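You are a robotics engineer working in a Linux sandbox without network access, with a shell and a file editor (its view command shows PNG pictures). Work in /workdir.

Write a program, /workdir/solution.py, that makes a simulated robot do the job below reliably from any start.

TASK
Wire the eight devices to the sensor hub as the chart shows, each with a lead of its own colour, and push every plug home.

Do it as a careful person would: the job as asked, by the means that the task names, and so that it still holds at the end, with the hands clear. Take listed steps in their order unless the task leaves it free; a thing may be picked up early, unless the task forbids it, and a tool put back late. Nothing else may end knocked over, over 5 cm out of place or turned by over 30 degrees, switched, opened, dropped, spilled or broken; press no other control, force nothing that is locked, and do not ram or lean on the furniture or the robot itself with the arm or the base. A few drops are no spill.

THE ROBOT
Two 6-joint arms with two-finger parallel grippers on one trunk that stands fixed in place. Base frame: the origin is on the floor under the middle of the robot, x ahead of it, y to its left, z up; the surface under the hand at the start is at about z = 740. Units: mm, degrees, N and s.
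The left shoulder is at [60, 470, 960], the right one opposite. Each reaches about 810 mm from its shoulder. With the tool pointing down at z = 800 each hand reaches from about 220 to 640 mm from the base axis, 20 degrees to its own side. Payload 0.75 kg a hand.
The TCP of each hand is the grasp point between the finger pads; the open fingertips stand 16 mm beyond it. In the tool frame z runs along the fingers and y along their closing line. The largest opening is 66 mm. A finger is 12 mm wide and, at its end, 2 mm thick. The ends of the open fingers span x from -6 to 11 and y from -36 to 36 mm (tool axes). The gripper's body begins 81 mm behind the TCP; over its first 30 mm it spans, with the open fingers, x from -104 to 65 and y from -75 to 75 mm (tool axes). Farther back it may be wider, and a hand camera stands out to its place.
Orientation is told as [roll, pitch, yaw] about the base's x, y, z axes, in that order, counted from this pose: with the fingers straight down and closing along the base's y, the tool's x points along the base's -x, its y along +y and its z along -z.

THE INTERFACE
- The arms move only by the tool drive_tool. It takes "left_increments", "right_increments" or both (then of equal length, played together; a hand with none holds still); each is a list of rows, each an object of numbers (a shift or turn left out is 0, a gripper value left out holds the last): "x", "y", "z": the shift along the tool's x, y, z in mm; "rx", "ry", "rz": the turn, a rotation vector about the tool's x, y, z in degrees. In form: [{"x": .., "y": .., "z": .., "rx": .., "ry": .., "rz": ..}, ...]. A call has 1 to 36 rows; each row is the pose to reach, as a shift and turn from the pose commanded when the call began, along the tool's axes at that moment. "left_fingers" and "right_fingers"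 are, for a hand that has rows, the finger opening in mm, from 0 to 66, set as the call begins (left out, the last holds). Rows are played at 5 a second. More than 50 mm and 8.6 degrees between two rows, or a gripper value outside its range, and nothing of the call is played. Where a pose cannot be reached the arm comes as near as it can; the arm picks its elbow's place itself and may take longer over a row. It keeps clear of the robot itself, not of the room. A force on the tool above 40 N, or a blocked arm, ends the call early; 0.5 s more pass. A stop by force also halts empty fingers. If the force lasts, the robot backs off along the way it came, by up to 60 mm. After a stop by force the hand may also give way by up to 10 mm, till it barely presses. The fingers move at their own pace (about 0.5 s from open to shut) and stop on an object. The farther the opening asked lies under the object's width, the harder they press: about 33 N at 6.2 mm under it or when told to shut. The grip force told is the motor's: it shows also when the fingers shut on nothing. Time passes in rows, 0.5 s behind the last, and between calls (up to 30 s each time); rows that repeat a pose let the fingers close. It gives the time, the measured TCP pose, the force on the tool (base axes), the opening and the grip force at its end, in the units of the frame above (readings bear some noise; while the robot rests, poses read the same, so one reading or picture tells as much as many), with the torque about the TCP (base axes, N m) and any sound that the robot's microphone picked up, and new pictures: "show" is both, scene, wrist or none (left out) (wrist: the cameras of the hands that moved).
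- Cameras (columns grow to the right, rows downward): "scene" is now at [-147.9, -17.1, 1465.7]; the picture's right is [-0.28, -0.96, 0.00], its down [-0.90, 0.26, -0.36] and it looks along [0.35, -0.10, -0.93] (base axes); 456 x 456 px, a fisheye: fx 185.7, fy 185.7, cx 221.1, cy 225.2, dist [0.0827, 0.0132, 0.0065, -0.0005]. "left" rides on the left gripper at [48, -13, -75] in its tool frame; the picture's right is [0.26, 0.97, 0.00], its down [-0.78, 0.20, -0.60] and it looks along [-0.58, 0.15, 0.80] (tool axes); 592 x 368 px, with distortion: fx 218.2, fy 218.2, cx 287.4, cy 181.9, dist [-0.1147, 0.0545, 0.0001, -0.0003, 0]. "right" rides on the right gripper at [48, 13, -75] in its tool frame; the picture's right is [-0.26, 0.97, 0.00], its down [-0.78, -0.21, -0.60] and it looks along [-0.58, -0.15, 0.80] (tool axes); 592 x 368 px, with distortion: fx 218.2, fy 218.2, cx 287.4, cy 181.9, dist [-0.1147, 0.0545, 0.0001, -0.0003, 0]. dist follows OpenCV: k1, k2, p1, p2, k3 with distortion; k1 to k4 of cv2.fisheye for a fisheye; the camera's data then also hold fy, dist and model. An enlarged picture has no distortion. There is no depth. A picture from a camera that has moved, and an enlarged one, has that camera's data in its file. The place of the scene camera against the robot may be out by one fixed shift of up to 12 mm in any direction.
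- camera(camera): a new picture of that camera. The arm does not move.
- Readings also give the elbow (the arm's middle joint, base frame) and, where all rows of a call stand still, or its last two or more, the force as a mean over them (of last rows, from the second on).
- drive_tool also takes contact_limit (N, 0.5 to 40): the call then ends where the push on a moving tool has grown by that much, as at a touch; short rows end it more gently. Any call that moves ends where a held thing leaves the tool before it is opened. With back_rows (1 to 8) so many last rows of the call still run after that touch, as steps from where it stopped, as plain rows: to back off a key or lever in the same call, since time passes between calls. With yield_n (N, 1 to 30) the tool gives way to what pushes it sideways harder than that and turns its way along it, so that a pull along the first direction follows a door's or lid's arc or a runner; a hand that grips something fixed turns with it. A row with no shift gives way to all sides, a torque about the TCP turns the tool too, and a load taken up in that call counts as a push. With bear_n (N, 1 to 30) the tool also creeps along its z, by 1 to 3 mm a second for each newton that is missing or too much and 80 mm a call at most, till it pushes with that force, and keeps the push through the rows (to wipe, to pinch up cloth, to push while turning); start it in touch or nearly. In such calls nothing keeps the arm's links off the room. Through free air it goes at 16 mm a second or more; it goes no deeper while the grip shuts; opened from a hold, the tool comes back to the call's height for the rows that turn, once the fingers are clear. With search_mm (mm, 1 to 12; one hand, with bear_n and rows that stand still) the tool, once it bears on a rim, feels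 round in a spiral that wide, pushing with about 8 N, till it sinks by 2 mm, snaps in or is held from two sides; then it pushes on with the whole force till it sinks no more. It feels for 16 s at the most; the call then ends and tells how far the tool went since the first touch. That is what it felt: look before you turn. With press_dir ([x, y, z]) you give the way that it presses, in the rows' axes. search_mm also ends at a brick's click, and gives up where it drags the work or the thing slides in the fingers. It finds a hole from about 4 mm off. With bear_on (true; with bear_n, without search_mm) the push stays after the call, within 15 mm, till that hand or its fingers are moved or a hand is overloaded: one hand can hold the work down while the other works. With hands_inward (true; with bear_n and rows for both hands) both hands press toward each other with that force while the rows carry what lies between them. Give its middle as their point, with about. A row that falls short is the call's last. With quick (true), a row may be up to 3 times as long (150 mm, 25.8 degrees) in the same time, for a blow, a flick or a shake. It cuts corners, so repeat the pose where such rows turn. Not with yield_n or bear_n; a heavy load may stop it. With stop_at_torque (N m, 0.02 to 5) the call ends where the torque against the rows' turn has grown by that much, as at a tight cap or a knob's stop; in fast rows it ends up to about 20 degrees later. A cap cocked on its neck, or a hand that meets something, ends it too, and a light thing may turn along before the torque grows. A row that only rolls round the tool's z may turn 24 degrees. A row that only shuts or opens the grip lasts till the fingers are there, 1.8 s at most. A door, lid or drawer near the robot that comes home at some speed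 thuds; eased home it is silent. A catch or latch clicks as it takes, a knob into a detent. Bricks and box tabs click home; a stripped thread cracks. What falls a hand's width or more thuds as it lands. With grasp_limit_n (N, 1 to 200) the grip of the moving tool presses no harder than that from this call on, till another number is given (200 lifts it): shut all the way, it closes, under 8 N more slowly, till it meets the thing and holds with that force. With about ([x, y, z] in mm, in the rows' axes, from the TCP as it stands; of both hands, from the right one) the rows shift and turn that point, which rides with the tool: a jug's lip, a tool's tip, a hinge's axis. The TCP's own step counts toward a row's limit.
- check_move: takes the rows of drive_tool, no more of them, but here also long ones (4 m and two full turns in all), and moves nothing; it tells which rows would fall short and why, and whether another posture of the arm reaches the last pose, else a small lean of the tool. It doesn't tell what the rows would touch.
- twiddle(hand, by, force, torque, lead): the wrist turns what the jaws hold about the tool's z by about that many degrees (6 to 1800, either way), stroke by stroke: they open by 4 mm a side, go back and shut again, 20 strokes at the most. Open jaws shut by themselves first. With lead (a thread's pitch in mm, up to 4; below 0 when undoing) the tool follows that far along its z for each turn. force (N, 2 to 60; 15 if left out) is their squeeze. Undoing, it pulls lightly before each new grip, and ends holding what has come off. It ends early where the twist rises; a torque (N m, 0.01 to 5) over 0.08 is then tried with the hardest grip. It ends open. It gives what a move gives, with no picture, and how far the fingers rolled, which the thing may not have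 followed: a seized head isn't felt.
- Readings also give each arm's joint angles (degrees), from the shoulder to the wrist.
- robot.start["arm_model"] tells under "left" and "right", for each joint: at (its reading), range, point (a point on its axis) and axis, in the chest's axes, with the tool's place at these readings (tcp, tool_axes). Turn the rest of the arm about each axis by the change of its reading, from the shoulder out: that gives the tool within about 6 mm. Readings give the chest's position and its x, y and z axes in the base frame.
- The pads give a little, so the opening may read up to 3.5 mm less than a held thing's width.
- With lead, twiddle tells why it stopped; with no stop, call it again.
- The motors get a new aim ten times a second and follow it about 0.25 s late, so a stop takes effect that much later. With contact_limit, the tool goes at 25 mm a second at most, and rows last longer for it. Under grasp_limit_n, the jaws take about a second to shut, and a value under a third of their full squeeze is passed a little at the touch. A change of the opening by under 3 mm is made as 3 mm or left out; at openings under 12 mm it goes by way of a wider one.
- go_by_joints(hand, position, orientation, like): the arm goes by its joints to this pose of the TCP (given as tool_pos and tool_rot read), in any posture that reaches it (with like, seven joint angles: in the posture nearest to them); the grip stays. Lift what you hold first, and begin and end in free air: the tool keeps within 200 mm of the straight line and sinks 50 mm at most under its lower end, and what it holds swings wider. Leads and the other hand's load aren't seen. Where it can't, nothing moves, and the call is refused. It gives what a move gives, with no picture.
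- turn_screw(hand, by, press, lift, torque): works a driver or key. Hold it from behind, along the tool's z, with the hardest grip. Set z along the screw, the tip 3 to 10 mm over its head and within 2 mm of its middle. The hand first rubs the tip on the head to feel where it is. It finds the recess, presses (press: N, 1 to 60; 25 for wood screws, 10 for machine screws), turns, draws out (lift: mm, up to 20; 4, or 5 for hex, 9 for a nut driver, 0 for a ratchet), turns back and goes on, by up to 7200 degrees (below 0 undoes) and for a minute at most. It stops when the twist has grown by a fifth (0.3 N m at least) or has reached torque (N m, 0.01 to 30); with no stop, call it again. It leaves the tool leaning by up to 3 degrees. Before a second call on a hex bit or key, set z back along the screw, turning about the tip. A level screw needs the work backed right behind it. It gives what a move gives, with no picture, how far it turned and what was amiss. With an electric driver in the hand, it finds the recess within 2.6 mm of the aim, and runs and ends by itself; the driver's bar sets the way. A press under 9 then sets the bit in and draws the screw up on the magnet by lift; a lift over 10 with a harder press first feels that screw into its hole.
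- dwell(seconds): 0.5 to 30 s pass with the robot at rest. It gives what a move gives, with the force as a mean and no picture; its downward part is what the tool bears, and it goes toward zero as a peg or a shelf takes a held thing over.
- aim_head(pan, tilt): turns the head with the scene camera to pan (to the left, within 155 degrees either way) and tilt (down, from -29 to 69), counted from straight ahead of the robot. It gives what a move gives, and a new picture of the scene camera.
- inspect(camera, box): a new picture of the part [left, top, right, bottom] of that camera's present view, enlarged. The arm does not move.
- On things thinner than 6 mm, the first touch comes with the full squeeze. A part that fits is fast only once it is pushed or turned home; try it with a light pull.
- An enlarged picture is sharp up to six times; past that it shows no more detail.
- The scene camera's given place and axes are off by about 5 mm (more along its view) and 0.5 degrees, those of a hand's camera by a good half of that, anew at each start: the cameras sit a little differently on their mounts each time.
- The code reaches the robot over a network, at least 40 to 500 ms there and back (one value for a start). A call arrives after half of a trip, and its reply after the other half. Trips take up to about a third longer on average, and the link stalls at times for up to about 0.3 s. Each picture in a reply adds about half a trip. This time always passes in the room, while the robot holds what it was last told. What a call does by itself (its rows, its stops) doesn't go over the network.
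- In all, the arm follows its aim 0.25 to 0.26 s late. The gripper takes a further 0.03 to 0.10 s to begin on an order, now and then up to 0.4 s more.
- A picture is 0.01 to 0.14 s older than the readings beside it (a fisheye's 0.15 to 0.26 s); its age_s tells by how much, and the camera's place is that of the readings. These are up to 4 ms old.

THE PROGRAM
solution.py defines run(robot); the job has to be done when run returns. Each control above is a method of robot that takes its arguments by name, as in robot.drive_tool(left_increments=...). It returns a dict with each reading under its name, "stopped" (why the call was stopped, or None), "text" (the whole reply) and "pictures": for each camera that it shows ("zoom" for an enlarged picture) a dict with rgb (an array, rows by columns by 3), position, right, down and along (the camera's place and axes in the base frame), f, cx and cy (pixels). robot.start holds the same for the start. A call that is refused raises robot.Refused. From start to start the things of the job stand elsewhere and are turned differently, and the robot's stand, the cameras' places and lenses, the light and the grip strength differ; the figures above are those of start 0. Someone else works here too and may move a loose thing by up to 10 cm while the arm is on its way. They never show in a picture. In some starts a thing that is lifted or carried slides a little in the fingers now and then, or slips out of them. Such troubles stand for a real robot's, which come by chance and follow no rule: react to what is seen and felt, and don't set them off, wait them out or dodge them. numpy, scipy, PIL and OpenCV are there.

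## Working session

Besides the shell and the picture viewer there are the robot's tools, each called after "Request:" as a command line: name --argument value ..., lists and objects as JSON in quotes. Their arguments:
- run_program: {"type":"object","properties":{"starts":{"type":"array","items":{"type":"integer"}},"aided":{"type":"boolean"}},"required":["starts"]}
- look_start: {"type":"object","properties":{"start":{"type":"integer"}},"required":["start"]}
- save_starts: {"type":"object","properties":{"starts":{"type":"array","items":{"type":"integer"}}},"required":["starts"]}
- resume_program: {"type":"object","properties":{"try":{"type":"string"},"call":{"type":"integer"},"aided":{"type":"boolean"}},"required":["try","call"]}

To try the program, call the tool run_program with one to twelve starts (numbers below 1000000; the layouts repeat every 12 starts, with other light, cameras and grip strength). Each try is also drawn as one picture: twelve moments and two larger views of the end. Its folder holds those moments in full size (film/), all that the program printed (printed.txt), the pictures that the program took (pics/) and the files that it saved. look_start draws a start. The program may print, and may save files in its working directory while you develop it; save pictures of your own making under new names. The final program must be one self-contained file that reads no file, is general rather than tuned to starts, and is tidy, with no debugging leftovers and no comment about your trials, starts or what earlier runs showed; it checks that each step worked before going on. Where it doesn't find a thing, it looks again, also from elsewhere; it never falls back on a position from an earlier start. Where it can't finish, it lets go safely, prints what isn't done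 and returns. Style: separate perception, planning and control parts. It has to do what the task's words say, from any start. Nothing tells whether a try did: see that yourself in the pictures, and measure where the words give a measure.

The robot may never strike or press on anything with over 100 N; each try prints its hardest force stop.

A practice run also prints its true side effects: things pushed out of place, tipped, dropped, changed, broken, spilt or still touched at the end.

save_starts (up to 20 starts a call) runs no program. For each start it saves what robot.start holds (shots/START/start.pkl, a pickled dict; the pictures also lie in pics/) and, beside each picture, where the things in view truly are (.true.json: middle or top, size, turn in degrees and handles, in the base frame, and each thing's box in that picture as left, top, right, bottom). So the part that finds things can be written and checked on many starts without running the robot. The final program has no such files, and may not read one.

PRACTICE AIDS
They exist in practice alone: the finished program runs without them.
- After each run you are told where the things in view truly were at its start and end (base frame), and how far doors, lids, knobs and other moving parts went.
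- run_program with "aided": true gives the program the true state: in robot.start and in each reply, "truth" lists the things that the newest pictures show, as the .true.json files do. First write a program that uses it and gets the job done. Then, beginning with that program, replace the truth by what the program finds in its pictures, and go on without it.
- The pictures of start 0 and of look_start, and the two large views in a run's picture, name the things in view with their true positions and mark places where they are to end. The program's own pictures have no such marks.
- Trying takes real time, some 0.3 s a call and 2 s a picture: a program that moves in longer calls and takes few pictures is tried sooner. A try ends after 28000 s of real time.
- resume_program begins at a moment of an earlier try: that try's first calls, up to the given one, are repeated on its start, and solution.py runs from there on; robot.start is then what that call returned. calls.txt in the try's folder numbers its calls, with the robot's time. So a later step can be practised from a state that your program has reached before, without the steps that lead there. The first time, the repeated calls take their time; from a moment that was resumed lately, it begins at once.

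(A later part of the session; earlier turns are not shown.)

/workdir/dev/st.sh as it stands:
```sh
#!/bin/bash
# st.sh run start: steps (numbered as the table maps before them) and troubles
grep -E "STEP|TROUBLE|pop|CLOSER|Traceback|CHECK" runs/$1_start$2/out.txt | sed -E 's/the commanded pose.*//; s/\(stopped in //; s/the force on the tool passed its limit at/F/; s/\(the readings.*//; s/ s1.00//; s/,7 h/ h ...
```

Request:
run_program --starts '[66,67,68,69,70,71,72,73,74,75,76,77]'

```text
start 66: the program ran to its end; ended at 1565 s after 1039 calls; force stops 0; side effects: none; picture: runs/028_start66/film.png
truly, at the start (base frame, mm): yellow lead middle [293.0, 362.0, 743.0]; yellow plug middle [418.0, 354.0, 747.0], turned -104.0 degrees; yellow plug middle [407.0, 309.0, 747.0], turned -104.0 degrees; grey lead middle [276.0, 227.0, 743.0]; grey plug middle [398.0, 264.0, 747.0], turned -83.0 degrees; grey plug middle [403.0, 219.0, 747.0], turned -83.0 degrees; yellow lead middle [336.0, 148.0, 744.0]; yellow plug middle [463.0, 179.0, 747.0], turned -85.0 degrees; yellow plug middle [464.0, 140.0, 747.0], turned -85.0 degrees; grey lead middle [284.0, 90.0, 745.0]; grey plug middle [402.0, 62.0, 747.0], turned -118.0 degrees; grey plug middle [390.0, 15.0, 747.0], turned -115.0 degrees; grey lead middle [346.0, -54.0, 743.0]; grey plug middle [464.0, -5.0, 747.0], turned -78.0 degrees; grey plug middle [474.0, -50.0, 747.0], turned -78.0 degrees; yellow lead middle [339.0, -149.0, 743.0]
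truly, at the end (base frame, mm): yellow lead middle [441.0, 217.0, 772.0]; yellow plug middle [528.0, 375.0, 783.0], turned -89.0 degrees; yellow plug middle [528.0, 60.0, 783.0], turned -91.0 degrees; grey lead middle [438.0, 147.0, 767.0]; grey plug middle [528.0, 305.0, 783.0], turned -90.0 degrees; grey plug middle [527.0, -11.0, 783.0], turned -91.0 degrees; yellow lead middle [427.0, 94.0, 763.0]; yellow plug middle [528.0, 235.0, 783.0], turned -90.0 degrees; yellow plug middle [528.0, -47.0, 782.0], turned -93.0 degrees; grey lead middle [407.0, 130.0, 762.0]; grey plug middle [528.0, 165.0, 782.0], turned -90.0 degrees; grey plug middle [528.0, 96.0, 782.0], turned -90.0 degrees; grey lead middle [422.0, -100.0, 760.0]; grey plug middle [528.0, 24.0, 782.0], turned -89.0 degrees; grey plug middle [528.0, -225.0, 782.0], turned -90.0 degrees; yellow lead middle [407.0, -225.0, 760.0]
Trying again: the fingers missed a plug.
8 of 8 devices are wired.

start 67: the program ran to its end; ended at 1824 s after 967 calls; force stops 0; side effects: none; picture: runs/028_start67/film.png
truly, at the start (base frame, mm): yellow lead middle [305.0, 363.0, 743.0]; yellow plug middle [430.0, 378.0, 747.0], turned -93.0 degrees; yellow plug middle [427.0, 332.0, 747.0], turned -93.0 degrees; grey lead middle [347.0, 257.0, 743.0]; grey plug middle [474.0, 243.0, 747.0], turned -107.0 degrees; grey plug middle [461.0, 199.0, 747.0], turned -107.0 degrees; yellow lead middle [355.0, 109.0, 744.0]; yellow plug middle [486.0, 135.0, 747.0], turned -91.0 degrees; yellow plug middle [479.0, 93.0, 747.0], turned -83.0 degrees; grey lead middle [370.0, 45.0, 744.0]; grey lead middle [343.0, -58.0, 743.0]; grey plug middle [471.0, -56.0, 747.0], turned -99.0 degrees;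 grey plug middle [464.0, -102.0, 747.0], turned -99.0 degrees; yellow lead middle [295.0, -152.0, 743.0]; yellow plug middle [424.0, -143.0, 747.0], turned -96.0 degrees; yellow plug middle [419.0, -188.0, 747.0], turned -96.0 degrees
truly, at the end (base frame, mm): yellow lead middle [445.0, 209.0, 770.0]; yellow plug middle [528.0, 374.0, 783.0], turned -87.0 degrees; yellow plug middle [528.0, 60.0, 783.0], turned -91.0 degrees; grey lead middle [443.0, 153.0, 768.0]; grey plug middle [528.0, 305.0, 782.0], turned -91.0 degrees; grey plug middle [528.0, -12.0, 782.0], turned -91.0 degrees; yellow lead middle [428.0, 93.0, 762.0]; yellow plug middle [528.0, 235.0, 782.0], turned -90.0 degrees; yellow plug middle [528.0, -48.0, 782.0], turned -91.0 degrees; grey lead middle [407.0, 135.0, 760.0]; grey plug middle [528.0, 165.0, 782.0], turned -90.0 degrees; grey plug middle [528.0, 96.0, 782.0], turned -91.0 degrees; grey lead middle [422.0, -100.0, 761.0]; grey plug middle [528.0, 24.0, 782.0], turned -89.0 degrees; grey plug middle [528.0, -225.0, 782.0], turned -90.0 degrees; yellow lead middle [406.0, -224.0, 760.0]
Trying again: a cable holds the hand back.
8 of 8 devices are wired.

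start 68: the program ran to its end; ended at 1507 s after 948 calls; force stops 0; side effects: none; picture: runs/028_start68/film.png
truly, at the start (base frame, mm): yellow lead middle [339.0, 422.0, 743.0]; yellow plug middle [463.0, 401.0, 747.0], turned -110.0 degrees; yellow plug middle [447.0, 358.0, 747.0], turned -110.0 degrees; grey lead middle [340.0, 296.0, 743.0]; grey plug middle [465.0, 269.0, 747.0], turned -112.0 degrees; grey plug middle [448.0, 227.0, 747.0], turned -112.0 degrees; yellow lead middle [281.0, 171.0, 743.0]; yellow plug middle [410.0, 159.0, 747.0], turned -105.0 degrees; yellow plug middle [398.0, 115.0, 747.0], turned -105.0 degrees; grey lead middle [369.0, 114.0, 744.0]; grey plug middle [482.0, 65.0, 747.0], turned -123.0 degrees; grey lead middle [273.0, -27.0, 743.0]; grey plug middle [401.0, -31.0, 747.0], turned -102.0 degrees; grey plug middle [391.0, -76.0, 747.0], turned -102.0 degrees; yellow lead middle [358.0, -152.0, 743.0]; yellow plug middle [478.0, -103.0, 747.0], turned -78.0 degrees
truly, at the end (base frame, mm): yellow lead middle [441.0, 217.0, 770.0]; yellow plug middle [528.0, 375.0, 783.0], turned -90.0 degrees; yellow plug middle [528.0, 61.0, 783.0], turned -91.0 degrees; grey lead middle [438.0, 146.0, 767.0]; grey plug middle [528.0, 305.0, 781.0], turned -90.0 degrees; grey plug middle [528.0, -12.0, 782.0], turned -91.0 degrees; yellow lead middle [426.0, 93.0, 764.0]; yellow plug middle [528.0, 235.0, 781.0], turned -90.0 degrees; yellow plug middle [528.0, -47.0, 782.0], turned -92.0 degrees; grey lead middle [410.0, 122.0, 759.0]; grey plug middle [528.0, 165.0, 782.0], turned -90.0 degrees; grey plug middle [528.0, 96.0, 782.0], turned -90.0 degrees; grey lead middle [422.0, -100.0, 760.0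]; grey plug middle [528.0, 24.0, 782.0], turned -89.0 degrees; grey plug middle [528.0, -225.0, 782.0], turned -90.0 degrees; yellow lead middle [407.0, -223.0, 760.0]
Trying again: a cable holds the hand back.
8 of 8 devices are wired.

start 69: the program ran to its end; ended at 1967 s after 1210 calls; force stops 1, the hardest at 40 N; side effects: none; picture: runs/028_start69/film.png
truly, at the start (base frame, mm): yellow lead middle [279.0, 369.0, 745.0]; yellow plug middle [409.0, 372.0, 747.0], turned -100.0 degrees; yellow plug middle [393.0, 328.0, 747.0], turned -97.0 degrees; grey lead middle [290.0, 298.0, 744.0]; grey plug middle [411.0, 267.0, 747.0], turned -114.0 degrees; grey plug middle [397.0, 223.0, 747.0], turned -115.0 degrees; yellow lead middle [293.0, 85.0, 743.0]; yellow plug middle [407.0, 147.0, 747.0], turned -71.0 degrees; yellow plug middle [421.0, 105.0, 747.0], turned -71.0 degrees; grey lead middle [372.0, 104.0, 749.0]; grey plug middle [496.0, 101.0, 747.0], turned -102.0 degrees; grey plug middle [486.0, 56.0, 747.0], turned -103.0 degrees; grey lead middle [338.0, -149.0, 743.0]; grey plug middle [442.0, -76.0, 747.0], turned -64.0 degrees; grey plug middle [462.0, -117.0, 747.0], turned -64.0 degrees; yellow lead middle [342.0, -227.0, 743.0]
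truly, at the end (base frame, mm): yellow lead middle [444.0, 208.0, 771.0]; yellow plug middle [528.0, 374.0, 782.0], turned -88.0 degrees; yellow plug middle [528.0, 60.0, 783.0], turned -91.0 degrees; grey lead middle [438.0, 152.0, 764.0]; grey plug middle [528.0, 305.0, 782.0], turned -89.0 degrees; grey plug middle [528.0, -12.0, 782.0], turned -92.0 degrees; yellow lead middle [440.0, 111.0, 775.0]; yellow plug middle [528.0, 235.0, 781.0], turned -90.0 degrees; yellow plug middle [528.0, -47.0, 782.0], turned -93.0 degrees; grey lead middle [409.0, 141.0, 768.0]; grey plug middle [528.0, 165.0, 782.0], turned -90.0 degrees; grey plug middle [528.0, 96.0, 782.0], turned -90.0 degrees; grey lead middle [423.0, -100.0, 759.0]; grey plug middle [528.0, 24.0, 781.0], turned -89.0 degrees; grey plug middle [528.0, -225.0, 782.0], turned -90.0 degrees; yellow lead middle [407.0, -224.0, 760.0]
Trying again: a cable holds the hand back.
Trying again: the left arm was stopped (stopped in row 8 (left hand): the force on the tool passed its limit at 40 N (the readings are from after the stop); the commanded pose is now the measured one).
Trying again: a plug is not where it was seen.
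Trying again: a plug is not where it was seen.
8 of 8 devices are wired.

start 70: the program ran to its end; ended at 2355 s after 1406 calls; force stops 2, the hardest at 40 N; side effects: none; picture: runs/028_start70/film.png
truly, at the start (base frame, mm): yellow lead middle [349.0, 358.0, 745.0]; yellow plug middle [463.0, 386.0, 748.0], turned 112.0 degrees; yellow plug middle [474.0, 348.0, 747.0], turned 83.0 degrees; grey lead middle [362.0, 276.0, 743.0]; grey plug middle [488.0, 248.0, 747.0], turned -110.0 degrees; grey plug middle [471.0, 213.0, 747.0], turned -110.0 degrees; yellow lead middle [288.0, 130.0, 743.0]; yellow plug middle [417.0, 139.0, 747.0], turned -96.0 degrees; yellow plug middle [413.0, 94.0, 747.0], turned -96.0 degrees; grey lead middle [303.0, 61.0, 743.0]; grey plug middle [428.0, 45.0, 747.0], turned -108.0 degrees; grey plug middle [414.0, 1.0, 747.0], turned -108.0 degrees; grey lead middle [271.0, -98.0, 743.0]; grey plug middle [393.0, -58.0, 747.0], turned -82.0 degrees; grey plug middle [399.0, -104.0, 747.0], turned -82.0 degrees; yellow lead middle [369.0, -162.0, 743.0]
truly, at the end (base frame, mm): yellow lead middle [315.0, 93.0, 763.0]; yellow plug middle [528.0, 59.0, 783.0], turned 93.0 degrees; yellow plug middle [149.0, 158.0, 673.0], turned -119.0 degrees; grey lead middle [455.0, 145.0, 772.0]; grey plug middle [528.0, -11.0, 781.0], turned -95.0 degrees; grey plug middle [528.0, 304.0, 782.0], turned -87.0 degrees; yellow lead middle [443.0, 89.0, 768.0]; yellow plug middle [529.0, 235.0, 782.0], turned -90.0 degrees; yellow plug middle [528.0, -48.0, 782.0], turned 89.0 degrees; grey lead middle [412.0, 128.0, 754.0]; grey plug middle [528.0, 165.0, 782.0], turned -90.0 degrees; grey plug middle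 [528.0, 96.0, 781.0], turned -89.0 degrees; grey lead middle [428.0, -87.0, 758.0]; grey plug middle [528.0, 24.0, 782.0], turned -89.0 degrees; grey plug middle [528.0, -224.0, 782.0], turned -92.0 degrees; yellow lead middle [406.0, -224.0, 761.0]
Trying again: a plug has shifted in the fingers.
Trying again: the fingers missed a plug.
Trying again: the fingers missed a plug.
Trying again: the fingers landed on something.
Trying again: the left arm was stopped (stopped in row 9 (left hand): the force on the tool passed its limit at 40 N (the readings are from after the stop); the commanded pose is now the measured one).
A plug of the yellow lead from device 3 from the left to port 5 has come out.
Trying again: the left arm cannot reach a pose.
Trying again: the fingers missed a plug.
Trying again: the left arm cannot reach a pose.
Trying again: a plug is not where it was seen.
Trying again: the fingers missed a plug.
Trying again: the fingers missed a plug.
Trying again: the fingers missed a plug.
Trying again: the left arm was stopped (stopped in row 3 (left hand): the force on the tool passed its limit at 40 N (the readings are from after the stop); the commanded pose is now the measured one).
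Not done: the yellow lead from device 1 from the left to port 2.
7 of 8 devices are wired.

start 71: the program ran to its end; ended at 3436 s after 1980 calls; force stops 1, the hardest at 40 N; side effects: io pluga on the floor; io plugb on the floor; io pluga on the floor; io plugb on the floor; picture: runs/028_start71/film.png
truly, at the start (base frame, mm): yellow lead middle [367.0, 347.0, 758.0]; yellow plug middle [457.0, 423.0, 747.0], turned 133.0 degrees; yellow plug middle [487.0, 381.0, 747.0], turned 103.0 degrees; grey lead middle [349.0, 299.0, 755.0]; grey plug middle [469.0, 254.0, 747.0], turned 68.0 degrees; grey plug middle [445.0, 222.0, 747.0], turned 51.0 degrees; yellow lead middle [349.0, 157.0, 743.0]; yellow plug middle [476.0, 133.0, 747.0], turned -111.0 degrees; yellow plug middle [460.0, 90.0, 747.0], turned -111.0 degrees; grey lead middle [304.0, 26.0, 743.0]; grey plug middle [422.0, -19.0, 747.0], turned -100.0 degrees; grey lead middle [302.0, -138.0, 743.0]; grey plug middle [396.0, -71.0, 747.0], turned -74.0 degrees; grey plug middle [437.0, -110.0, 747.0], turned -74.0 degrees; yellow lead middle [327.0, -153.0, 748.0]; yellow plug middle [450.0, -151.0, 748.0], turned 97.0 degrees
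truly, at the end (base frame, mm): yellow lead middle [93.0, 440.0, 5.0]; yellow plug middle [115.0, 310.0, 8.0], turned 20.0 degrees; yellow plug middle [185.0, 351.0, 8.0], turned 30.0 degrees; grey lead middle [107.0, 334.0, 6.0]; grey plug middle [126.0, 198.0, 8.0], turned 170.0 degrees; grey plug middle [-6.0, 242.0, 8.0], turned 150.0 degrees; yellow lead middle [463.0, 52.0, 771.0]; yellow plug middle [528.0, -47.0, 782.0], turned 88.0 degrees; yellow plug middle [526.0, 233.0, 782.0], turned 96.0 degrees; grey lead middle [410.0, 113.0, 759.0]; grey plug middle [528.0, 165.0, 782.0], turned -90.0 degrees; grey plug middle [528.0, 97.0, 781.0], turned -92.0 degrees; grey lead middle [447.0, -81.0, 767.0]; grey plug middle [527.0, -224.0, 782.0], turned 87.0 degrees; grey plug middle [528.0, 24.0, 781.0], turned 84.0 degrees; yellow lead middle [429.0, -115.0, 761.0]
Trying again: the fingers missed a plug.
Trying again: the left arm was stopped (stopped in row 19 (left hand): the arm was blocked; the commanded pose is now the measured one).
Trying again: the left arm cannot reach a pose.
Trying again: the fingers landed on something.
Trying again: the fingers missed a plug.
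Trying again: the fingers missed a plug.
Trying again: a plug is not where it was seen.
Trying again: the fingers missed a plug.
Trying again: the right arm was stopped (stopped in row 3 (right hand): the force on the tool passed its limit at 40 N (the readings are from after the stop); the commanded pose is now the measured one).
Trying again: the fingers landed on something.
Trying again: a plug is not where it was seen.
Trying again: a plug is not where it was seen.
Trying again: a plug is not where it was seen.
Trying again: a plug is not where it was seen.
Trying again: the fingers missed a plug.
Not done: the yellow lead from device 1 from the left to port 2.
Not done: the grey lead from device 2 from the left to port 4.
Not done: the yellow lead from device 6 from the left to port 8.
5 of 8 devices are wired.

start 72: the program ran to its end; ended at 2092 s after 1283 calls; force stops 0; side effects: none; picture: runs/028_start72/film.png
truly, at the start (base frame, mm): yellow lead middle [328.0, 282.0, 743.0]; yellow plug middle [436.0, 346.0, 747.0], turned -70.0 degrees; yellow plug middle [452.0, 303.0, 747.0], turned -70.0 degrees; grey lead middle [332.0, 206.0, 743.0]; grey plug middle [452.0, 251.0, 747.0], turned -80.0 degrees; grey plug middle [460.0, 206.0, 747.0], turned -80.0 degrees; yellow lead middle [291.0, 91.0, 743.0]; yellow plug middle [413.0, 134.0, 747.0], turned -81.0 degrees; yellow plug middle [421.0, 89.0, 747.0], turned -81.0 degrees; grey lead middle [371.0, 56.0, 744.0]; grey lead middle [292.0, -121.0, 743.0]; grey plug middle [408.0, -67.0, 747.0], turned -73.0 degrees; grey plug middle [420.0, -111.0, 747.0], turned -80.0 degrees; yellow lead middle [339.0, -184.0, 743.0]; yellow plug middle [467.0, -152.0, 747.0],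 turned -85.0 degrees; yellow plug middle [465.0, -197.0, 747.0], turned -86.0 degrees
truly, at the end (base frame, mm): yellow lead middle [442.0, 217.0, 769.0]; yellow plug middle [529.0, 375.0, 782.0], turned -90.0 degrees; yellow plug middle [528.0, 60.0, 782.0], turned -91.0 degrees; grey lead middle [438.0, 146.0, 768.0]; grey plug middle [528.0, 305.0, 781.0], turned -90.0 degrees; grey plug middle [528.0, -12.0, 782.0], turned -91.0 degrees; yellow lead middle [427.0, 93.0, 765.0]; yellow plug middle [528.0, 235.0, 782.0], turned -89.0 degrees; yellow plug middle [528.0, -48.0, 782.0], turned -91.0 degrees; grey lead middle [408.0, 123.0, 760.0]; grey plug middle [528.0, 165.0, 782.0], turned -90.0 degrees; grey plug middle [528.0, 96.0, 782.0], turned -90.0 degrees; grey lead middle [422.0, -100.0, 761.0]; grey plug middle [528.0, 24.0, 782.0], turned -89.0 degrees; grey plug middle [528.0, -225.0, 782.0], turned -90.0 degrees; yellow lead middle [406.0, -226.0, 761.0]
Trying again: the right arm was stopped (stopped in row 6 (right hand): the held thing left the tool; the commanded pose is now the measured one).
Trying again: the right arm was stopped (stopped in row 6 (right hand): the held thing left the tool; the commanded pose is now the measured one).
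Trying again: the right arm was stopped (stopped in row 4 (right hand): the held thing left the tool; the commanded pose is now the measured one).
8 of 8 devices are wired.

start 73: the program ran to its end; ended at 1463 s after 937 calls; force stops 0; side effects: none; picture: runs/028_start73/film.png
truly, at the start (base frame, mm): yellow lead middle [373.0, 335.0, 743.0]; yellow plug middle [486.0, 389.0, 747.0], turned -75.0 degrees; grey lead middle [298.0, 233.0, 743.0]; grey plug middle [414.0, 287.0, 747.0], turned -75.0 degrees; grey plug middle [425.0, 242.0, 747.0], turned -75.0 degrees; yellow lead middle [359.0, 153.0, 743.0]; yellow plug middle [486.0, 178.0, 747.0], turned -89.0 degrees; yellow plug middle [487.0, 132.0, 747.0], turned -89.0 degrees; grey lead middle [338.0, 51.0, 743.0]; grey plug middle [460.0, 82.0, 747.0], turned -86.0 degrees; grey lead middle [321.0, -112.0, 744.0]; grey plug middle [449.0, -81.0, 747.0], turned -82.0 degrees; grey plug middle [442.0, -112.0, 747.0], turned -78.0 degrees; yellow lead middle [293.0, -160.0, 744.0]; yellow plug middle [413.0, -192.0, 747.0], turned -116.0 degrees; yellow plug middle [413.0, -213.0, 747.0], turned -106.0 degrees
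truly, at the end (base frame, mm): yellow lead middle [441.0, 218.0, 771.0]; yellow plug middle [528.0, 375.0, 783.0], turned -89.0 degrees; yellow plug middle [528.0, 61.0, 783.0], turned -91.0 degrees; grey lead middle [438.0, 146.0, 768.0]; grey plug middle [528.0, 305.0, 781.0], turned -89.0 degrees; grey plug middle [528.0, -12.0, 782.0], turned -91.0 degrees; yellow lead middle [427.0, 92.0, 762.0]; yellow plug middle [528.0, 235.0, 782.0], turned -90.0 degrees; yellow plug middle [528.0, -48.0, 781.0], turned -91.0 degrees; grey lead middle [407.0, 130.0, 760.0]; grey plug middle [528.0, 165.0, 782.0], turned -90.0 degrees; grey plug middle [528.0, 96.0, 782.0], turned -91.0 degrees; grey lead middle [423.0, -99.0, 760.0]; grey plug middle [528.0, 24.0, 781.0], turned -89.0 degrees; grey plug middle [528.0, -225.0, 782.0], turned -90.0 degrees; yellow lead middle [407.0, -225.0, 760.0]
8 of 8 devices are wired.

start 74: the program ran to its end; ended at 1997 s after 1255 calls; force stops 0; side effects: none; picture: runs/028_start74/film.png
truly, at the start (base frame, mm): yellow lead middle [354.0, 316.0, 743.0]; yellow plug middle [472.0, 359.0, 747.0], turned -81.0 degrees; yellow plug middle [479.0, 313.0, 747.0], turned -80.0 degrees; grey lead middle [291.0, 185.0, 746.0]; grey plug middle [393.0, 267.0, 747.0], turned -60.0 degrees; grey plug middle [414.0, 218.0, 748.0], turned -62.0 degrees; yellow lead middle [303.0, 210.0, 745.0]; yellow plug middle [421.0, 159.0, 747.0], turned -119.0 degrees; yellow plug middle [393.0, 116.0, 747.0], turned -127.0 degrees; grey lead middle [379.0, 12.0, 743.0]; grey plug middle [471.0, 98.0, 747.0], turned -58.0 degrees; grey lead middle [315.0, -135.0, 743.0]; grey plug middle [428.0, -74.0, 747.0],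 turned -74.0 degrees; grey plug middle [437.0, -109.0, 747.0], turned -67.0 degrees; yellow lead middle [298.0, -206.0, 744.0]; yellow plug middle [428.0, -198.0, 747.0], turned -91.0 degrees
truly, at the end (base frame, mm): yellow lead middle [441.0, 217.0, 771.0]; yellow plug middle [528.0, 375.0, 783.0], turned -89.0 degrees; yellow plug middle [528.0, 60.0, 783.0], turned -91.0 degrees; grey lead middle [437.0, 147.0, 769.0]; grey plug middle [528.0, 305.0, 782.0], turned -89.0 degrees; grey plug middle [528.0, -11.0, 783.0], turned -91.0 degrees; yellow lead middle [427.0, 93.0, 762.0]; yellow plug middle [528.0, 235.0, 782.0], turned -90.0 degrees; yellow plug middle [528.0, -47.0, 782.0], turned -92.0 degrees; grey lead middle [407.0, 128.0, 760.0]; grey plug middle [528.0, 165.0, 781.0], turned -90.0 degrees; grey plug middle [529.0, 96.0, 782.0], turned -90.0 degrees; grey lead middle [423.0, -99.0, 760.0]; grey plug middle [528.0, 24.0, 782.0], turned -90.0 degrees; grey plug middle [528.0, -225.0, 782.0], turned -90.0 degrees; yellow lead middle [406.0, -225.0, 760.0]
8 of 8 devices are wired.

start 75: the program ran to its end; ended at 1497 s after 828 calls; force stops 0; side effects: none; picture: runs/028_start75/film.png
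truly, at the start (base frame, mm): yellow lead middle [373.0, 443.0, 743.0]; yellow plug middle [486.0, 389.0, 747.0], turned -126.0 degrees; yellow plug middle [460.0, 352.0, 747.0], turned -126.0 degrees; grey lead middle [363.0, 272.0, 743.0]; grey plug middle [487.0, 302.0, 747.0], turned -86.0 degrees; grey plug middle [489.0, 257.0, 747.0], turned -87.0 degrees; yellow lead middle [351.0, 176.0, 743.0]; yellow plug middle [475.0, 173.0, 747.0], turned -110.0 degrees; yellow plug middle [475.0, 126.0, 747.0], turned -103.0 degrees; grey lead middle [333.0, 22.0, 743.0]; grey plug middle [451.0, -22.0, 747.0], turned -100.0 degrees; grey lead middle [286.0, -65.0, 743.0]; grey plug middle [413.0, -70.0, 747.0], turned -102.0 degrees; grey plug middle [404.0, -115.0, 747.0], turned -102.0 degrees; yellow lead middle [358.0, -180.0, 744.0]; yellow plug middle [489.0, -160.0, 747.0], turned -91.0 degrees
truly, at the end (base frame, mm): yellow lead middle [442.0, 218.0, 771.0]; yellow plug middle [528.0, 375.0, 783.0], turned -90.0 degrees; yellow plug middle [528.0, 61.0, 783.0], turned -91.0 degrees; grey lead middle [439.0, 146.0, 769.0]; grey plug middle [528.0, 305.0, 782.0], turned -90.0 degrees; grey plug middle [528.0, -12.0, 782.0], turned -91.0 degrees; yellow lead middle [427.0, 93.0, 762.0]; yellow plug middle [529.0, 235.0, 782.0], turned -90.0 degrees; yellow plug middle [528.0, -47.0, 783.0], turned -91.0 degrees; grey lead middle [407.0, 130.0, 761.0]; grey plug middle [528.0, 165.0, 782.0], turned -90.0 degrees; grey plug middle [528.0, 96.0, 782.0], turned -90.0 degrees; grey lead middle [422.0, -99.0, 760.0]; grey plug middle [528.0, 24.0, 781.0], turned -90.0 degrees; grey plug middle [528.0, -225.0, 782.0], turned -90.0 degrees; yellow lead middle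 [407.0, -225.0, 760.0]
8 of 8 devices are wired.

start 76: the program ran to its end; ended at 2156 s after 1174 calls; force stops 0; side effects: none; picture: runs/028_start76/film.png
truly, at the start (base frame, mm): yellow lead middle [322.0, 289.0, 743.0]; yellow plug middle [431.0, 350.0, 747.0], turned -71.0 degrees; yellow plug middle [446.0, 306.0, 747.0], turned -71.0 degrees; grey lead middle [325.0, 264.0, 748.0]; grey plug middle [444.0, 272.0, 748.0], turned 101.0 degrees; grey plug middle [449.0, 233.0, 747.0], turned 73.0 degrees; yellow lead middle [296.0, 163.0, 743.0]; yellow plug middle [422.0, 145.0, 747.0], turned -108.0 degrees; yellow plug middle [413.0, 106.0, 747.0], turned -108.0 degrees; grey lead middle [279.0, 60.0, 743.0]; grey plug middle [404.0, 43.0, 747.0], turned -109.0 degrees; grey plug middle [389.0, -1.0, 747.0], turned -109.0 degrees; grey lead middle [351.0, -42.0, 743.0]; grey plug middle [476.0, -9.0, 747.0], turned -93.0 degrees; grey plug middle [474.0, -55.0, 747.0], turned -93.0 degrees; yellow lead middle [330.0, -122.0, 743.0]
truly, at the end (base frame, mm): yellow lead middle [441.0, 217.0, 772.0]; yellow plug middle [528.0, 375.0, 783.0], turned -89.0 degrees; yellow plug middle [528.0, 60.0, 783.0], turned -90.0 degrees; grey lead middle [439.0, 147.0, 767.0]; grey plug middle [528.0, -12.0, 782.0], turned 88.0 degrees; grey plug middle [528.0, 305.0, 782.0], turned 91.0 degrees; yellow lead middle [428.0, 88.0, 762.0]; yellow plug middle [528.0, 235.0, 781.0], turned -90.0 degrees; yellow plug middle [528.0, -47.0, 782.0], turned -92.0 degrees; grey lead middle [407.0, 131.0, 762.0]; grey plug middle [528.0, 165.0, 782.0], turned -90.0 degrees; grey plug middle [528.0, 96.0, 782.0], turned -90.0 degrees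; grey lead middle [423.0, -104.0, 761.0]; grey plug middle [528.0, 24.0, 782.0], turned -90.0 degrees; grey plug middle [528.0, -225.0, 782.0], turned -90.0 degrees; yellow lead middle [406.0, -224.0, 760.0]
Trying again: a plug has shifted in the fingers.
Trying again: the fingers landed on something.
Trying again: the fingers landed on something.
Trying again: the left arm was stopped (stopped in row 5 (left hand): the held thing left the tool; the commanded pose is now the measured one).
A plug of the yellow lead from device 3 from the left to port 5 has come out.
8 of 8 devices are wired.

start 77: the program ran to its end; ended at 2134 s after 1391 calls; force stops 1, the hardest at 40 N; side effects: none; picture: runs/028_start77/film.png
truly, at the start (base frame, mm): yellow lead middle [311.0, 336.0, 743.0]; yellow plug middle [432.0, 370.0, 747.0], turned -85.0 degrees; yellow plug middle [436.0, 324.0, 747.0], turned -85.0 degrees; grey lead middle [369.0, 227.0, 743.0]; grey plug middle [495.0, 249.0, 747.0], turned -90.0 degrees; grey plug middle [495.0, 203.0, 747.0], turned -90.0 degrees; yellow lead middle [336.0, 163.0, 743.0]; yellow plug middle [466.0, 165.0, 747.0], turned -100.0 degrees; yellow plug middle [458.0, 120.0, 747.0], turned -100.0 degrees; grey lead middle [280.0, -19.0, 745.0]; grey plug middle [400.0, 31.0, 747.0], turned -73.0 degrees; grey plug middle [402.0, -16.0, 748.0], turned -79.0 degrees; grey lead middle [333.0, -58.0, 743.0]; grey plug middle [459.0, -71.0, 747.0], turned -105.0 degrees; grey plug middle [448.0, -116.0, 747.0], turned -104.0 degrees; yellow lead middle [283.0, -247.0, 745.0]
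truly, at the end (base frame, mm): yellow lead middle [443.0, 209.0, 776.0]; yellow plug middle [528.0, 374.0, 783.0], turned -84.0 degrees; yellow plug middle [528.0, 60.0, 783.0], turned -90.0 degrees; grey lead middle [439.0, 154.0, 775.0]; grey plug middle [528.0, 304.0, 781.0], turned -89.0 degrees; grey plug middle [528.0, -11.0, 782.0], turned -92.0 degrees; yellow lead middle [426.0, 94.0, 762.0]; yellow plug middle [528.0, 235.0, 781.0], turned -89.0 degrees; yellow plug middle [528.0, -47.0, 782.0], turned -93.0 degrees; grey lead middle [407.0, 131.0, 765.0]; grey plug middle [528.0, 96.0, 782.0], turned 89.0 degrees; grey plug middle [528.0, 165.0, 782.0], turned 91.0 degrees; grey lead middle [422.0, -101.0, 760.0]; grey plug middle [528.0, -225.0, 781.0], turned 90.0 degrees; grey plug middle [528.0, 24.0, 781.0], turned 90.0 degrees; yellow lead middle [407.0, -225.0, 760.0]
Trying again: the fingers landed on something.
Trying again: the right arm was stopped (stopped in row 1 (right hand): the force on the tool passed its limit at 40 N (the readings are from after the stop); the commanded pose is now the measured one).
Trying again: the right arm was stopped (stopped in row 7 (right hand): the held thing left the tool; the commanded pose is now the measured one).
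8 of 8 devices are wired.
```

Request:
resume_program --try "025_start58" --call 668

```text
start 58: the program ran to its end; ended at 1241 s after 40 calls; force stops 0; side effects: none; picture: runs/029_start58/film.png
truly, at the start (base frame, mm): yellow lead middle [349.0, 358.0, 745.0]; yellow plug middle [463.0, 386.0, 748.0], turned 112.0 degrees; yellow plug middle [474.0, 348.0, 747.0], turned 83.0 degrees; grey lead middle [362.0, 276.0, 743.0]; grey plug middle [488.0, 248.0, 747.0], turned -110.0 degrees; grey plug middle [471.0, 213.0, 747.0], turned -110.0 degrees; yellow lead middle [288.0, 130.0, 743.0]; yellow plug middle [417.0, 139.0, 747.0], turned -96.0 degrees; yellow plug middle [413.0, 94.0, 747.0], turned -96.0 degrees; grey lead middle [303.0, 61.0, 743.0]; grey plug middle [428.0, 45.0, 747.0], turned -108.0 degrees; grey plug middle [414.0, 1.0, 747.0], turned -108.0 degrees; grey lead middle [271.0, -98.0, 743.0]; grey plug middle [393.0, -58.0, 747.0], turned -82.0 degrees; grey plug middle [399.0, -104.0, 747.0], turned -82.0 degrees; yellow lead middle [369.0, -162.0, 743.0]
truly, at the end (base frame, mm): yellow lead middle [310.0, 85.0, 761.0]; yellow plug middle [528.0, 60.0, 783.0], turned 90.0 degrees; grey lead middle [438.0, 145.0, 771.0]; grey plug middle [528.0, 305.0, 782.0], turned -89.0 degrees; grey plug middle [528.0, -12.0, 782.0], turned -90.0 degrees; yellow lead middle [425.0, 94.0, 768.0]; yellow plug middle [528.0, 235.0, 782.0], turned -90.0 degrees; yellow plug middle [528.0, -47.0, 783.0], turned -91.0 degrees; grey lead middle [408.0, 124.0, 761.0]; grey plug middle [528.0, 165.0, 782.0], turned -90.0 degrees; grey plug middle [528.0, 96.0, 782.0], turned -90.0 degrees; grey lead middle [422.0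, -100.0, 762.0]; grey plug middle [529.0, 24.0, 782.0], turned -90.0 degrees; grey plug middle [528.0, -225.0, 782.0], turned -90.0 degrees; yellow lead middle [406.0, -225.0, 762.0]; yellow plug middle [528.0, -156.0, 782.0], turned -90.0 degrees
Looking again: the sockets are not in view.
Looking again: the sockets are not in view.
Looking again: the sockets are not in view.
Looking again: the sockets are not in view.
Looking again: the sockets are not in view.
Giving up: the rack or the chart cannot be made out.
0 of 8 devices are wired.
```

```bash
cd /workdir; ls; ls runs | tail -30; wc -l src/*; bash dev/st.sh 028 70 | head -150
```

```text
__pycache__
dev
pics
runs
shots
solution.py
src
start0
025_start63
025_start64
025_start65
026_start55
026_start59
027_start54
027_start55
027_start56
027_start57
027_start58
027_start59
027_start60
027_start61
027_start62
027_start63
027_start64
027_start65
028_start66
028_start67
028_start68
028_start69
028_start70
028_start71
028_start72
028_start73
028_start74
028_start75
028_start76
028_start77
029_start58
    52 src/00_head.py
   183 src/10_geometry.py
   103 src/15_arm.py
   187 src/20_rack.py
   457 src/25_leads.py
   165 src/28_close.py
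   424 src/30_plan.py
   468 src/40_control.py
   159 src/50_job.py
  2198 total
#0 48 lay 1 L(-70,378 h-7 s0.81) -> (-80,460 h16) l18 r0/0 hz 0.0 c0.9
#1 66 drag 1 L(-54,466 h21 s0.84) -> (-113,426 h-6) spot -175 draw 0 l0 r0/0 hz 0.0 c0.0
#2 84 drag 2 L(-57,258 h-23 s0.74) -> (-94,409 h18) spot -174 draw 0 l0 r0/0 hz 0.0 c0.0
#3 100 lay 2 L(-96,238 h-21 s0.85) -> (-90,368 h16) l10 r0/0 hz 0.0 c0.4
#4 118 lay 2 L(-92,374 h30 s0.87) -> (-100,216 h-26) l10 r0/0 hz 0.0 c0.3
#5 136 lay 2 L(-80,248 h-27 s0.78) -> (-60,368 h9) spot -9 draw 0 l18 r0/0 hz 0.0 c2.3
#6 153 drag 2 L(-60,366 h9 s0.84) -> (-105,426 h21) spot -174 draw 0 l0 r0/0 hz 0.0 c0.0
#7 169 lay 2 L(-108,242 h-23 s0.77) -> (-90,324 h1) l10 r0/0 hz 0.0 c0.3
#8 188 drag 3 L(-126,172 h-1 s0.81) -> (-125,290 h6) spot -166 draw 0 l0 r0/0 hz 0.0 c0.5
#9 206 lay 3 L(-153,191 h-39 s0.81) -> (-140,280 h4) l10 r0/0 hz 0.0 c0.5
#10 224 lay 3 L(-141,164 h-21 s0.89) -> (-130,236 h6) l10 r0/0 hz 0.0 c0.5
#11 243 lay 3 L(-128,262 h8 s0.80) -> (-130,280 h11) l10 r0/0 hz 0.0 c0.2
#12 261 lay 8 R(-146,-384 h42 s0.85) -> (-110,-480 h4) l10 r0/0 hz 0.0 c0.5
#13 279 lay 7 R(-150,-274 h30 s0.82) -> (-110,-368 h6) l10 r0/0 hz 0.0 c0.3
#14 297 lay 7 R(-148,-240 h32 s0.78) -> (-120,-324 h8) l10 r0/0 hz 0.0 c0.3
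#15 314 drag 6 R(-48,-148 h1 s0.85) -> (-102,-252 h8) spot -175 draw 0 l0 r0/0 hz 0.0 c0.0
#16 331 lay 6 R(-112,-202 h30 s0.88) -> (-100,-280 h-1) l10 r0/0 hz 0.0 c0.2
#17 350 lay 6 R(-111,-163 h22 s0.82) -> (-100,-236 h-3) l10 r0/0 hz 0.0 c0.3
#18 369 seat 4 L(-112,74 h-20 s0.84) -> 195.0 l25 r0/0 hz 0.0 c0.0
#19 395 seat 4 L(-52,26 h-40 s0.87) -> 126.0 l28 r0/0 hz 0.0 c0.3
#20 422 seat 5 R(-142,-73 h10 s0.82) -> -195.0 l25 r0/0 hz 0.0 c0.0
#21 450 seat 5 R(-132,-38 h51 s0.84) -> 54.0 l25 r0/35 hz 0.0 c2.8
#22 485 seat 6 R(-94,-229 h-1 s0.84) -> -126.0 l25 r0/0 hz 0.0 c0.0
#23 510 seat 6 R(-84,-283 h-31 s0.86) -> -265.0 l25 r0/0 hz 0.0 c0.0
#24 552 seat 3 L(-118,256 h10 s0.91) -> -18.0 l28 r0/-35 hz 0.0 c3.7
#25 581 seat 3 L(-114,258 h48 s0.84) -> 265.0 l25 r0/0 hz 0.0 c0.0
#26 608 seat 7 R(-110,-320 h10 s0.80) -> -54.0 l16 r0/16 hz 0.0 c1.6
#27 634 seat 7 R(-70,-325 h-48 s0.84) -> -335.0 l25 r0/0 hz 0.0 c0.0
#28 664 seat 2 L(-90,382 h8 s0.78) -> 18.0 l28 r0/-29 hz 0.0 c2.2
#29 692 seat 2 L(-34,102 h31 s0.75) -> 335.0 spot 0 draw 18 l28 r-8/0 hz 0.0 c2.9
     706 TROUBLE a plug has shifted in the fingers
#30 715 seat 2 L(-42,108 h10 s0.81) -> 335.0 spot 0 draw 14 l36 r0/0 hz 1.5 c4.3
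#31 742 seat 1 L(-108,436 h9 s0.84) -> 90.0 l16 r0/-23 hz 1.3 c3.2
     769 CLOSER 380.0
     774 CLOSER 247.5
#32 779 haul 1 L(-454,207 h159 s0.00) -> (-263,362 h159) spot -183 draw 0 l0 r0/0 hz 0.0 c8.6
     787 TROUBLE the fingers missed a plug
     794 CLOSER 207.26705680679768
     799 CLOSER 247.5
#33 804 haul 1 L(-458,202 h161 s0.00) -> (-266,356 h161) spot -184 draw 0 l0 r0/0 hz 3.5 c11.2
     812 TROUBLE the fingers missed a plug
     819 CLOSER 202.4129191072165
#34 824 lay 1 L(-88,92 h91 s0.55) -> (-100,404 h50) spot 11 draw 26 l0 r-8/0 hz 12.0 c27.0
     832 TROUBLE the fingers landed on something
     839 CLOSER 45.5
     844 CLOSER 247.5
#35 852 seat 8 R(-88,-462 h1 s0.82) -> -90.0 l16 r0/8 hz 2.1 c3.3
     880 CLOSER 45.5
     885 CLOSER 247.5
#36 893 seat 8 R(-177,-344 h-81 s0.89) -> -405.0 l25 r0/0 hz 0.0 c0.1
     921 CLOSER 45.5
     926 CLOSER 247.5
     934 CLOSER 45.5
     939 CLOSER 247.5
     947 CLOSER 45.5
#37 952 lay 1 L(-92,66 h100 s0.53) -> (-100,404 h50) spot 11 draw 26 l0 r-8/0 hz 12.0 c31.0
     964    ! ['heard: pop'] stopped in row 9 (left hand): F 40 N 
     964 TROUBLE the left arm was stopped row 9 (left hand): F 40 N 
#38 974 lay 3 L(-66,-132 h-129 s0.57) -> (-140,264 h50) spot -120 draw 138 l18 r8/0 hz 9.3 c25.7
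     985 TROUBLE the left arm cannot reach a pose
     994 CLOSER 56.0
     999 CLOSER 123.5
#39 1004 haul 3 L(-84,56 h-172 s0.83) -> (-232,317 h-172) spot -111 draw 0 l10 r8/0 hz 0.0 c3.4
     1011 TROUBLE the fingers missed a plug
#40 1018 lay 3 L(-102,76 h-160 s0.86) -> (-140,268 h34) spot 11 draw 26 l0 r8/0 hz 12.0 c19.9
     1031 TROUBLE the left arm cannot reach a pose
     1040 CLOSER 84.5
     1045 CLOSER 123.5
#41 1050 haul 3 L(-80,84 h-152 s0.80) -> (-221,370 h-152) spot -57 draw 0 l10 r-8/0 hz 8.0 c10.9
#42 1069 lay 3 L(-102,86 h-152 s0.78) -> (-140,268 h31) spot 0 draw 34 l0 r8/0 hz 12.0 c19.3
     1071 TROUBLE a plug rests on its tip
#43 1072 lay 3 L(-113,83,16 h-145 s0.78) -> (-140,268 h30) spot 11 draw 0 l10 r8/0 hz 2.6 c8.7
#44 1089 seat 3 L(-134,268 h30 s0.84) -> -18.0 l28 r0/-35 hz 0.0 c3.7
     1091 TROUBLE a plug rests on its tip
#45 1092 seat 3 L(-138,266,14 h28 s0.84) -> -18.0 l28 r0/-35 hz 0.0 c3.7
#46 1117 lay 1 R(-118,-206 h-129 s0.60) -> (-190,60 h50) spot 0 draw 10 l10 r-8/0 hz 0.7 c40.2
     1119 TROUBLE a plug is not where it was seen
     1126 CLOSER -206.5
     1131 CLOSER 247.5
#47 1136 haul 1 R(-418,252 h137 s0.00) -> (-231,46 h137) spot -183 draw 0 l10 r-8/0 hz 0.0 c10.3
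     1145 TROUBLE the fingers missed a plug
     1152 CLOSER 251.6954140798167
     1157 CLOSER 247.5
#48 1162 haul 1 L(-435,231 h148 s0.00) -> (-237,399 h148) spot -171 draw 0 l0 r0/0 hz 0.0 c6.8
     1170 TROUBLE the fingers missed a plug
     1177 CLOSER 230.98874357589165
     1182 CLOSER 247.5
#49 1187 haul 1 L(-436,230 h148 s0.00) -> (-237,399 h148) spot -171 draw 0 l0 r0/0 hz 3.5 c11.2
     1195 TROUBLE the fingers missed a plug
     1202 CLOSER 230.258971245094
     1207 CLOSER 247.5
     1215 CLOSER 233.34865504884746
     1220 CLOSER 247.5
#50 1228 push 1 left [90] -> 90.0 l25 r0/-16 hz 0.0 c0.4
     1236 TROUBLE the left arm was stopped row 3 (left hand): F 40 N 
#51 1244 push 4 left [126] -> 126.0 l25 r0/-8 hz 0.0 c0.1
     1259 CLOSER 249.7072139444399
     1264 CLOSER 247.5
     1272 CLOSER 246.3326644552874
     1277 CLOSER 247.5
     1285 CLOSER 246.3326644552874
     1290 CLOSER 247.5
#52 1298 push 2 right [18] -> 18.0 l25 r0/29 hz 0.0 c1.5
     1313 CLOSER 246.3326644552874
     1318 CLOSER 247.5
     1326 CLOSER 243.78599922548267
     1331 CLOSER 247.5
     1339 CLOSER 243.78599922548267
     1344 CLOSER 247.5
#53 1352 push 5 left [54] -> 54.0 l25 r0/-23 hz 0.0 c0.9
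     1367 CLOSER 246.3326644552874
     1372 CLOSER 247.5
     1380 CLOSER 264.8897503158795
     1385 CLOSER 247.5
     1393 CLOSER 220.48819618741123
     1398 CLOSER 247.5
```

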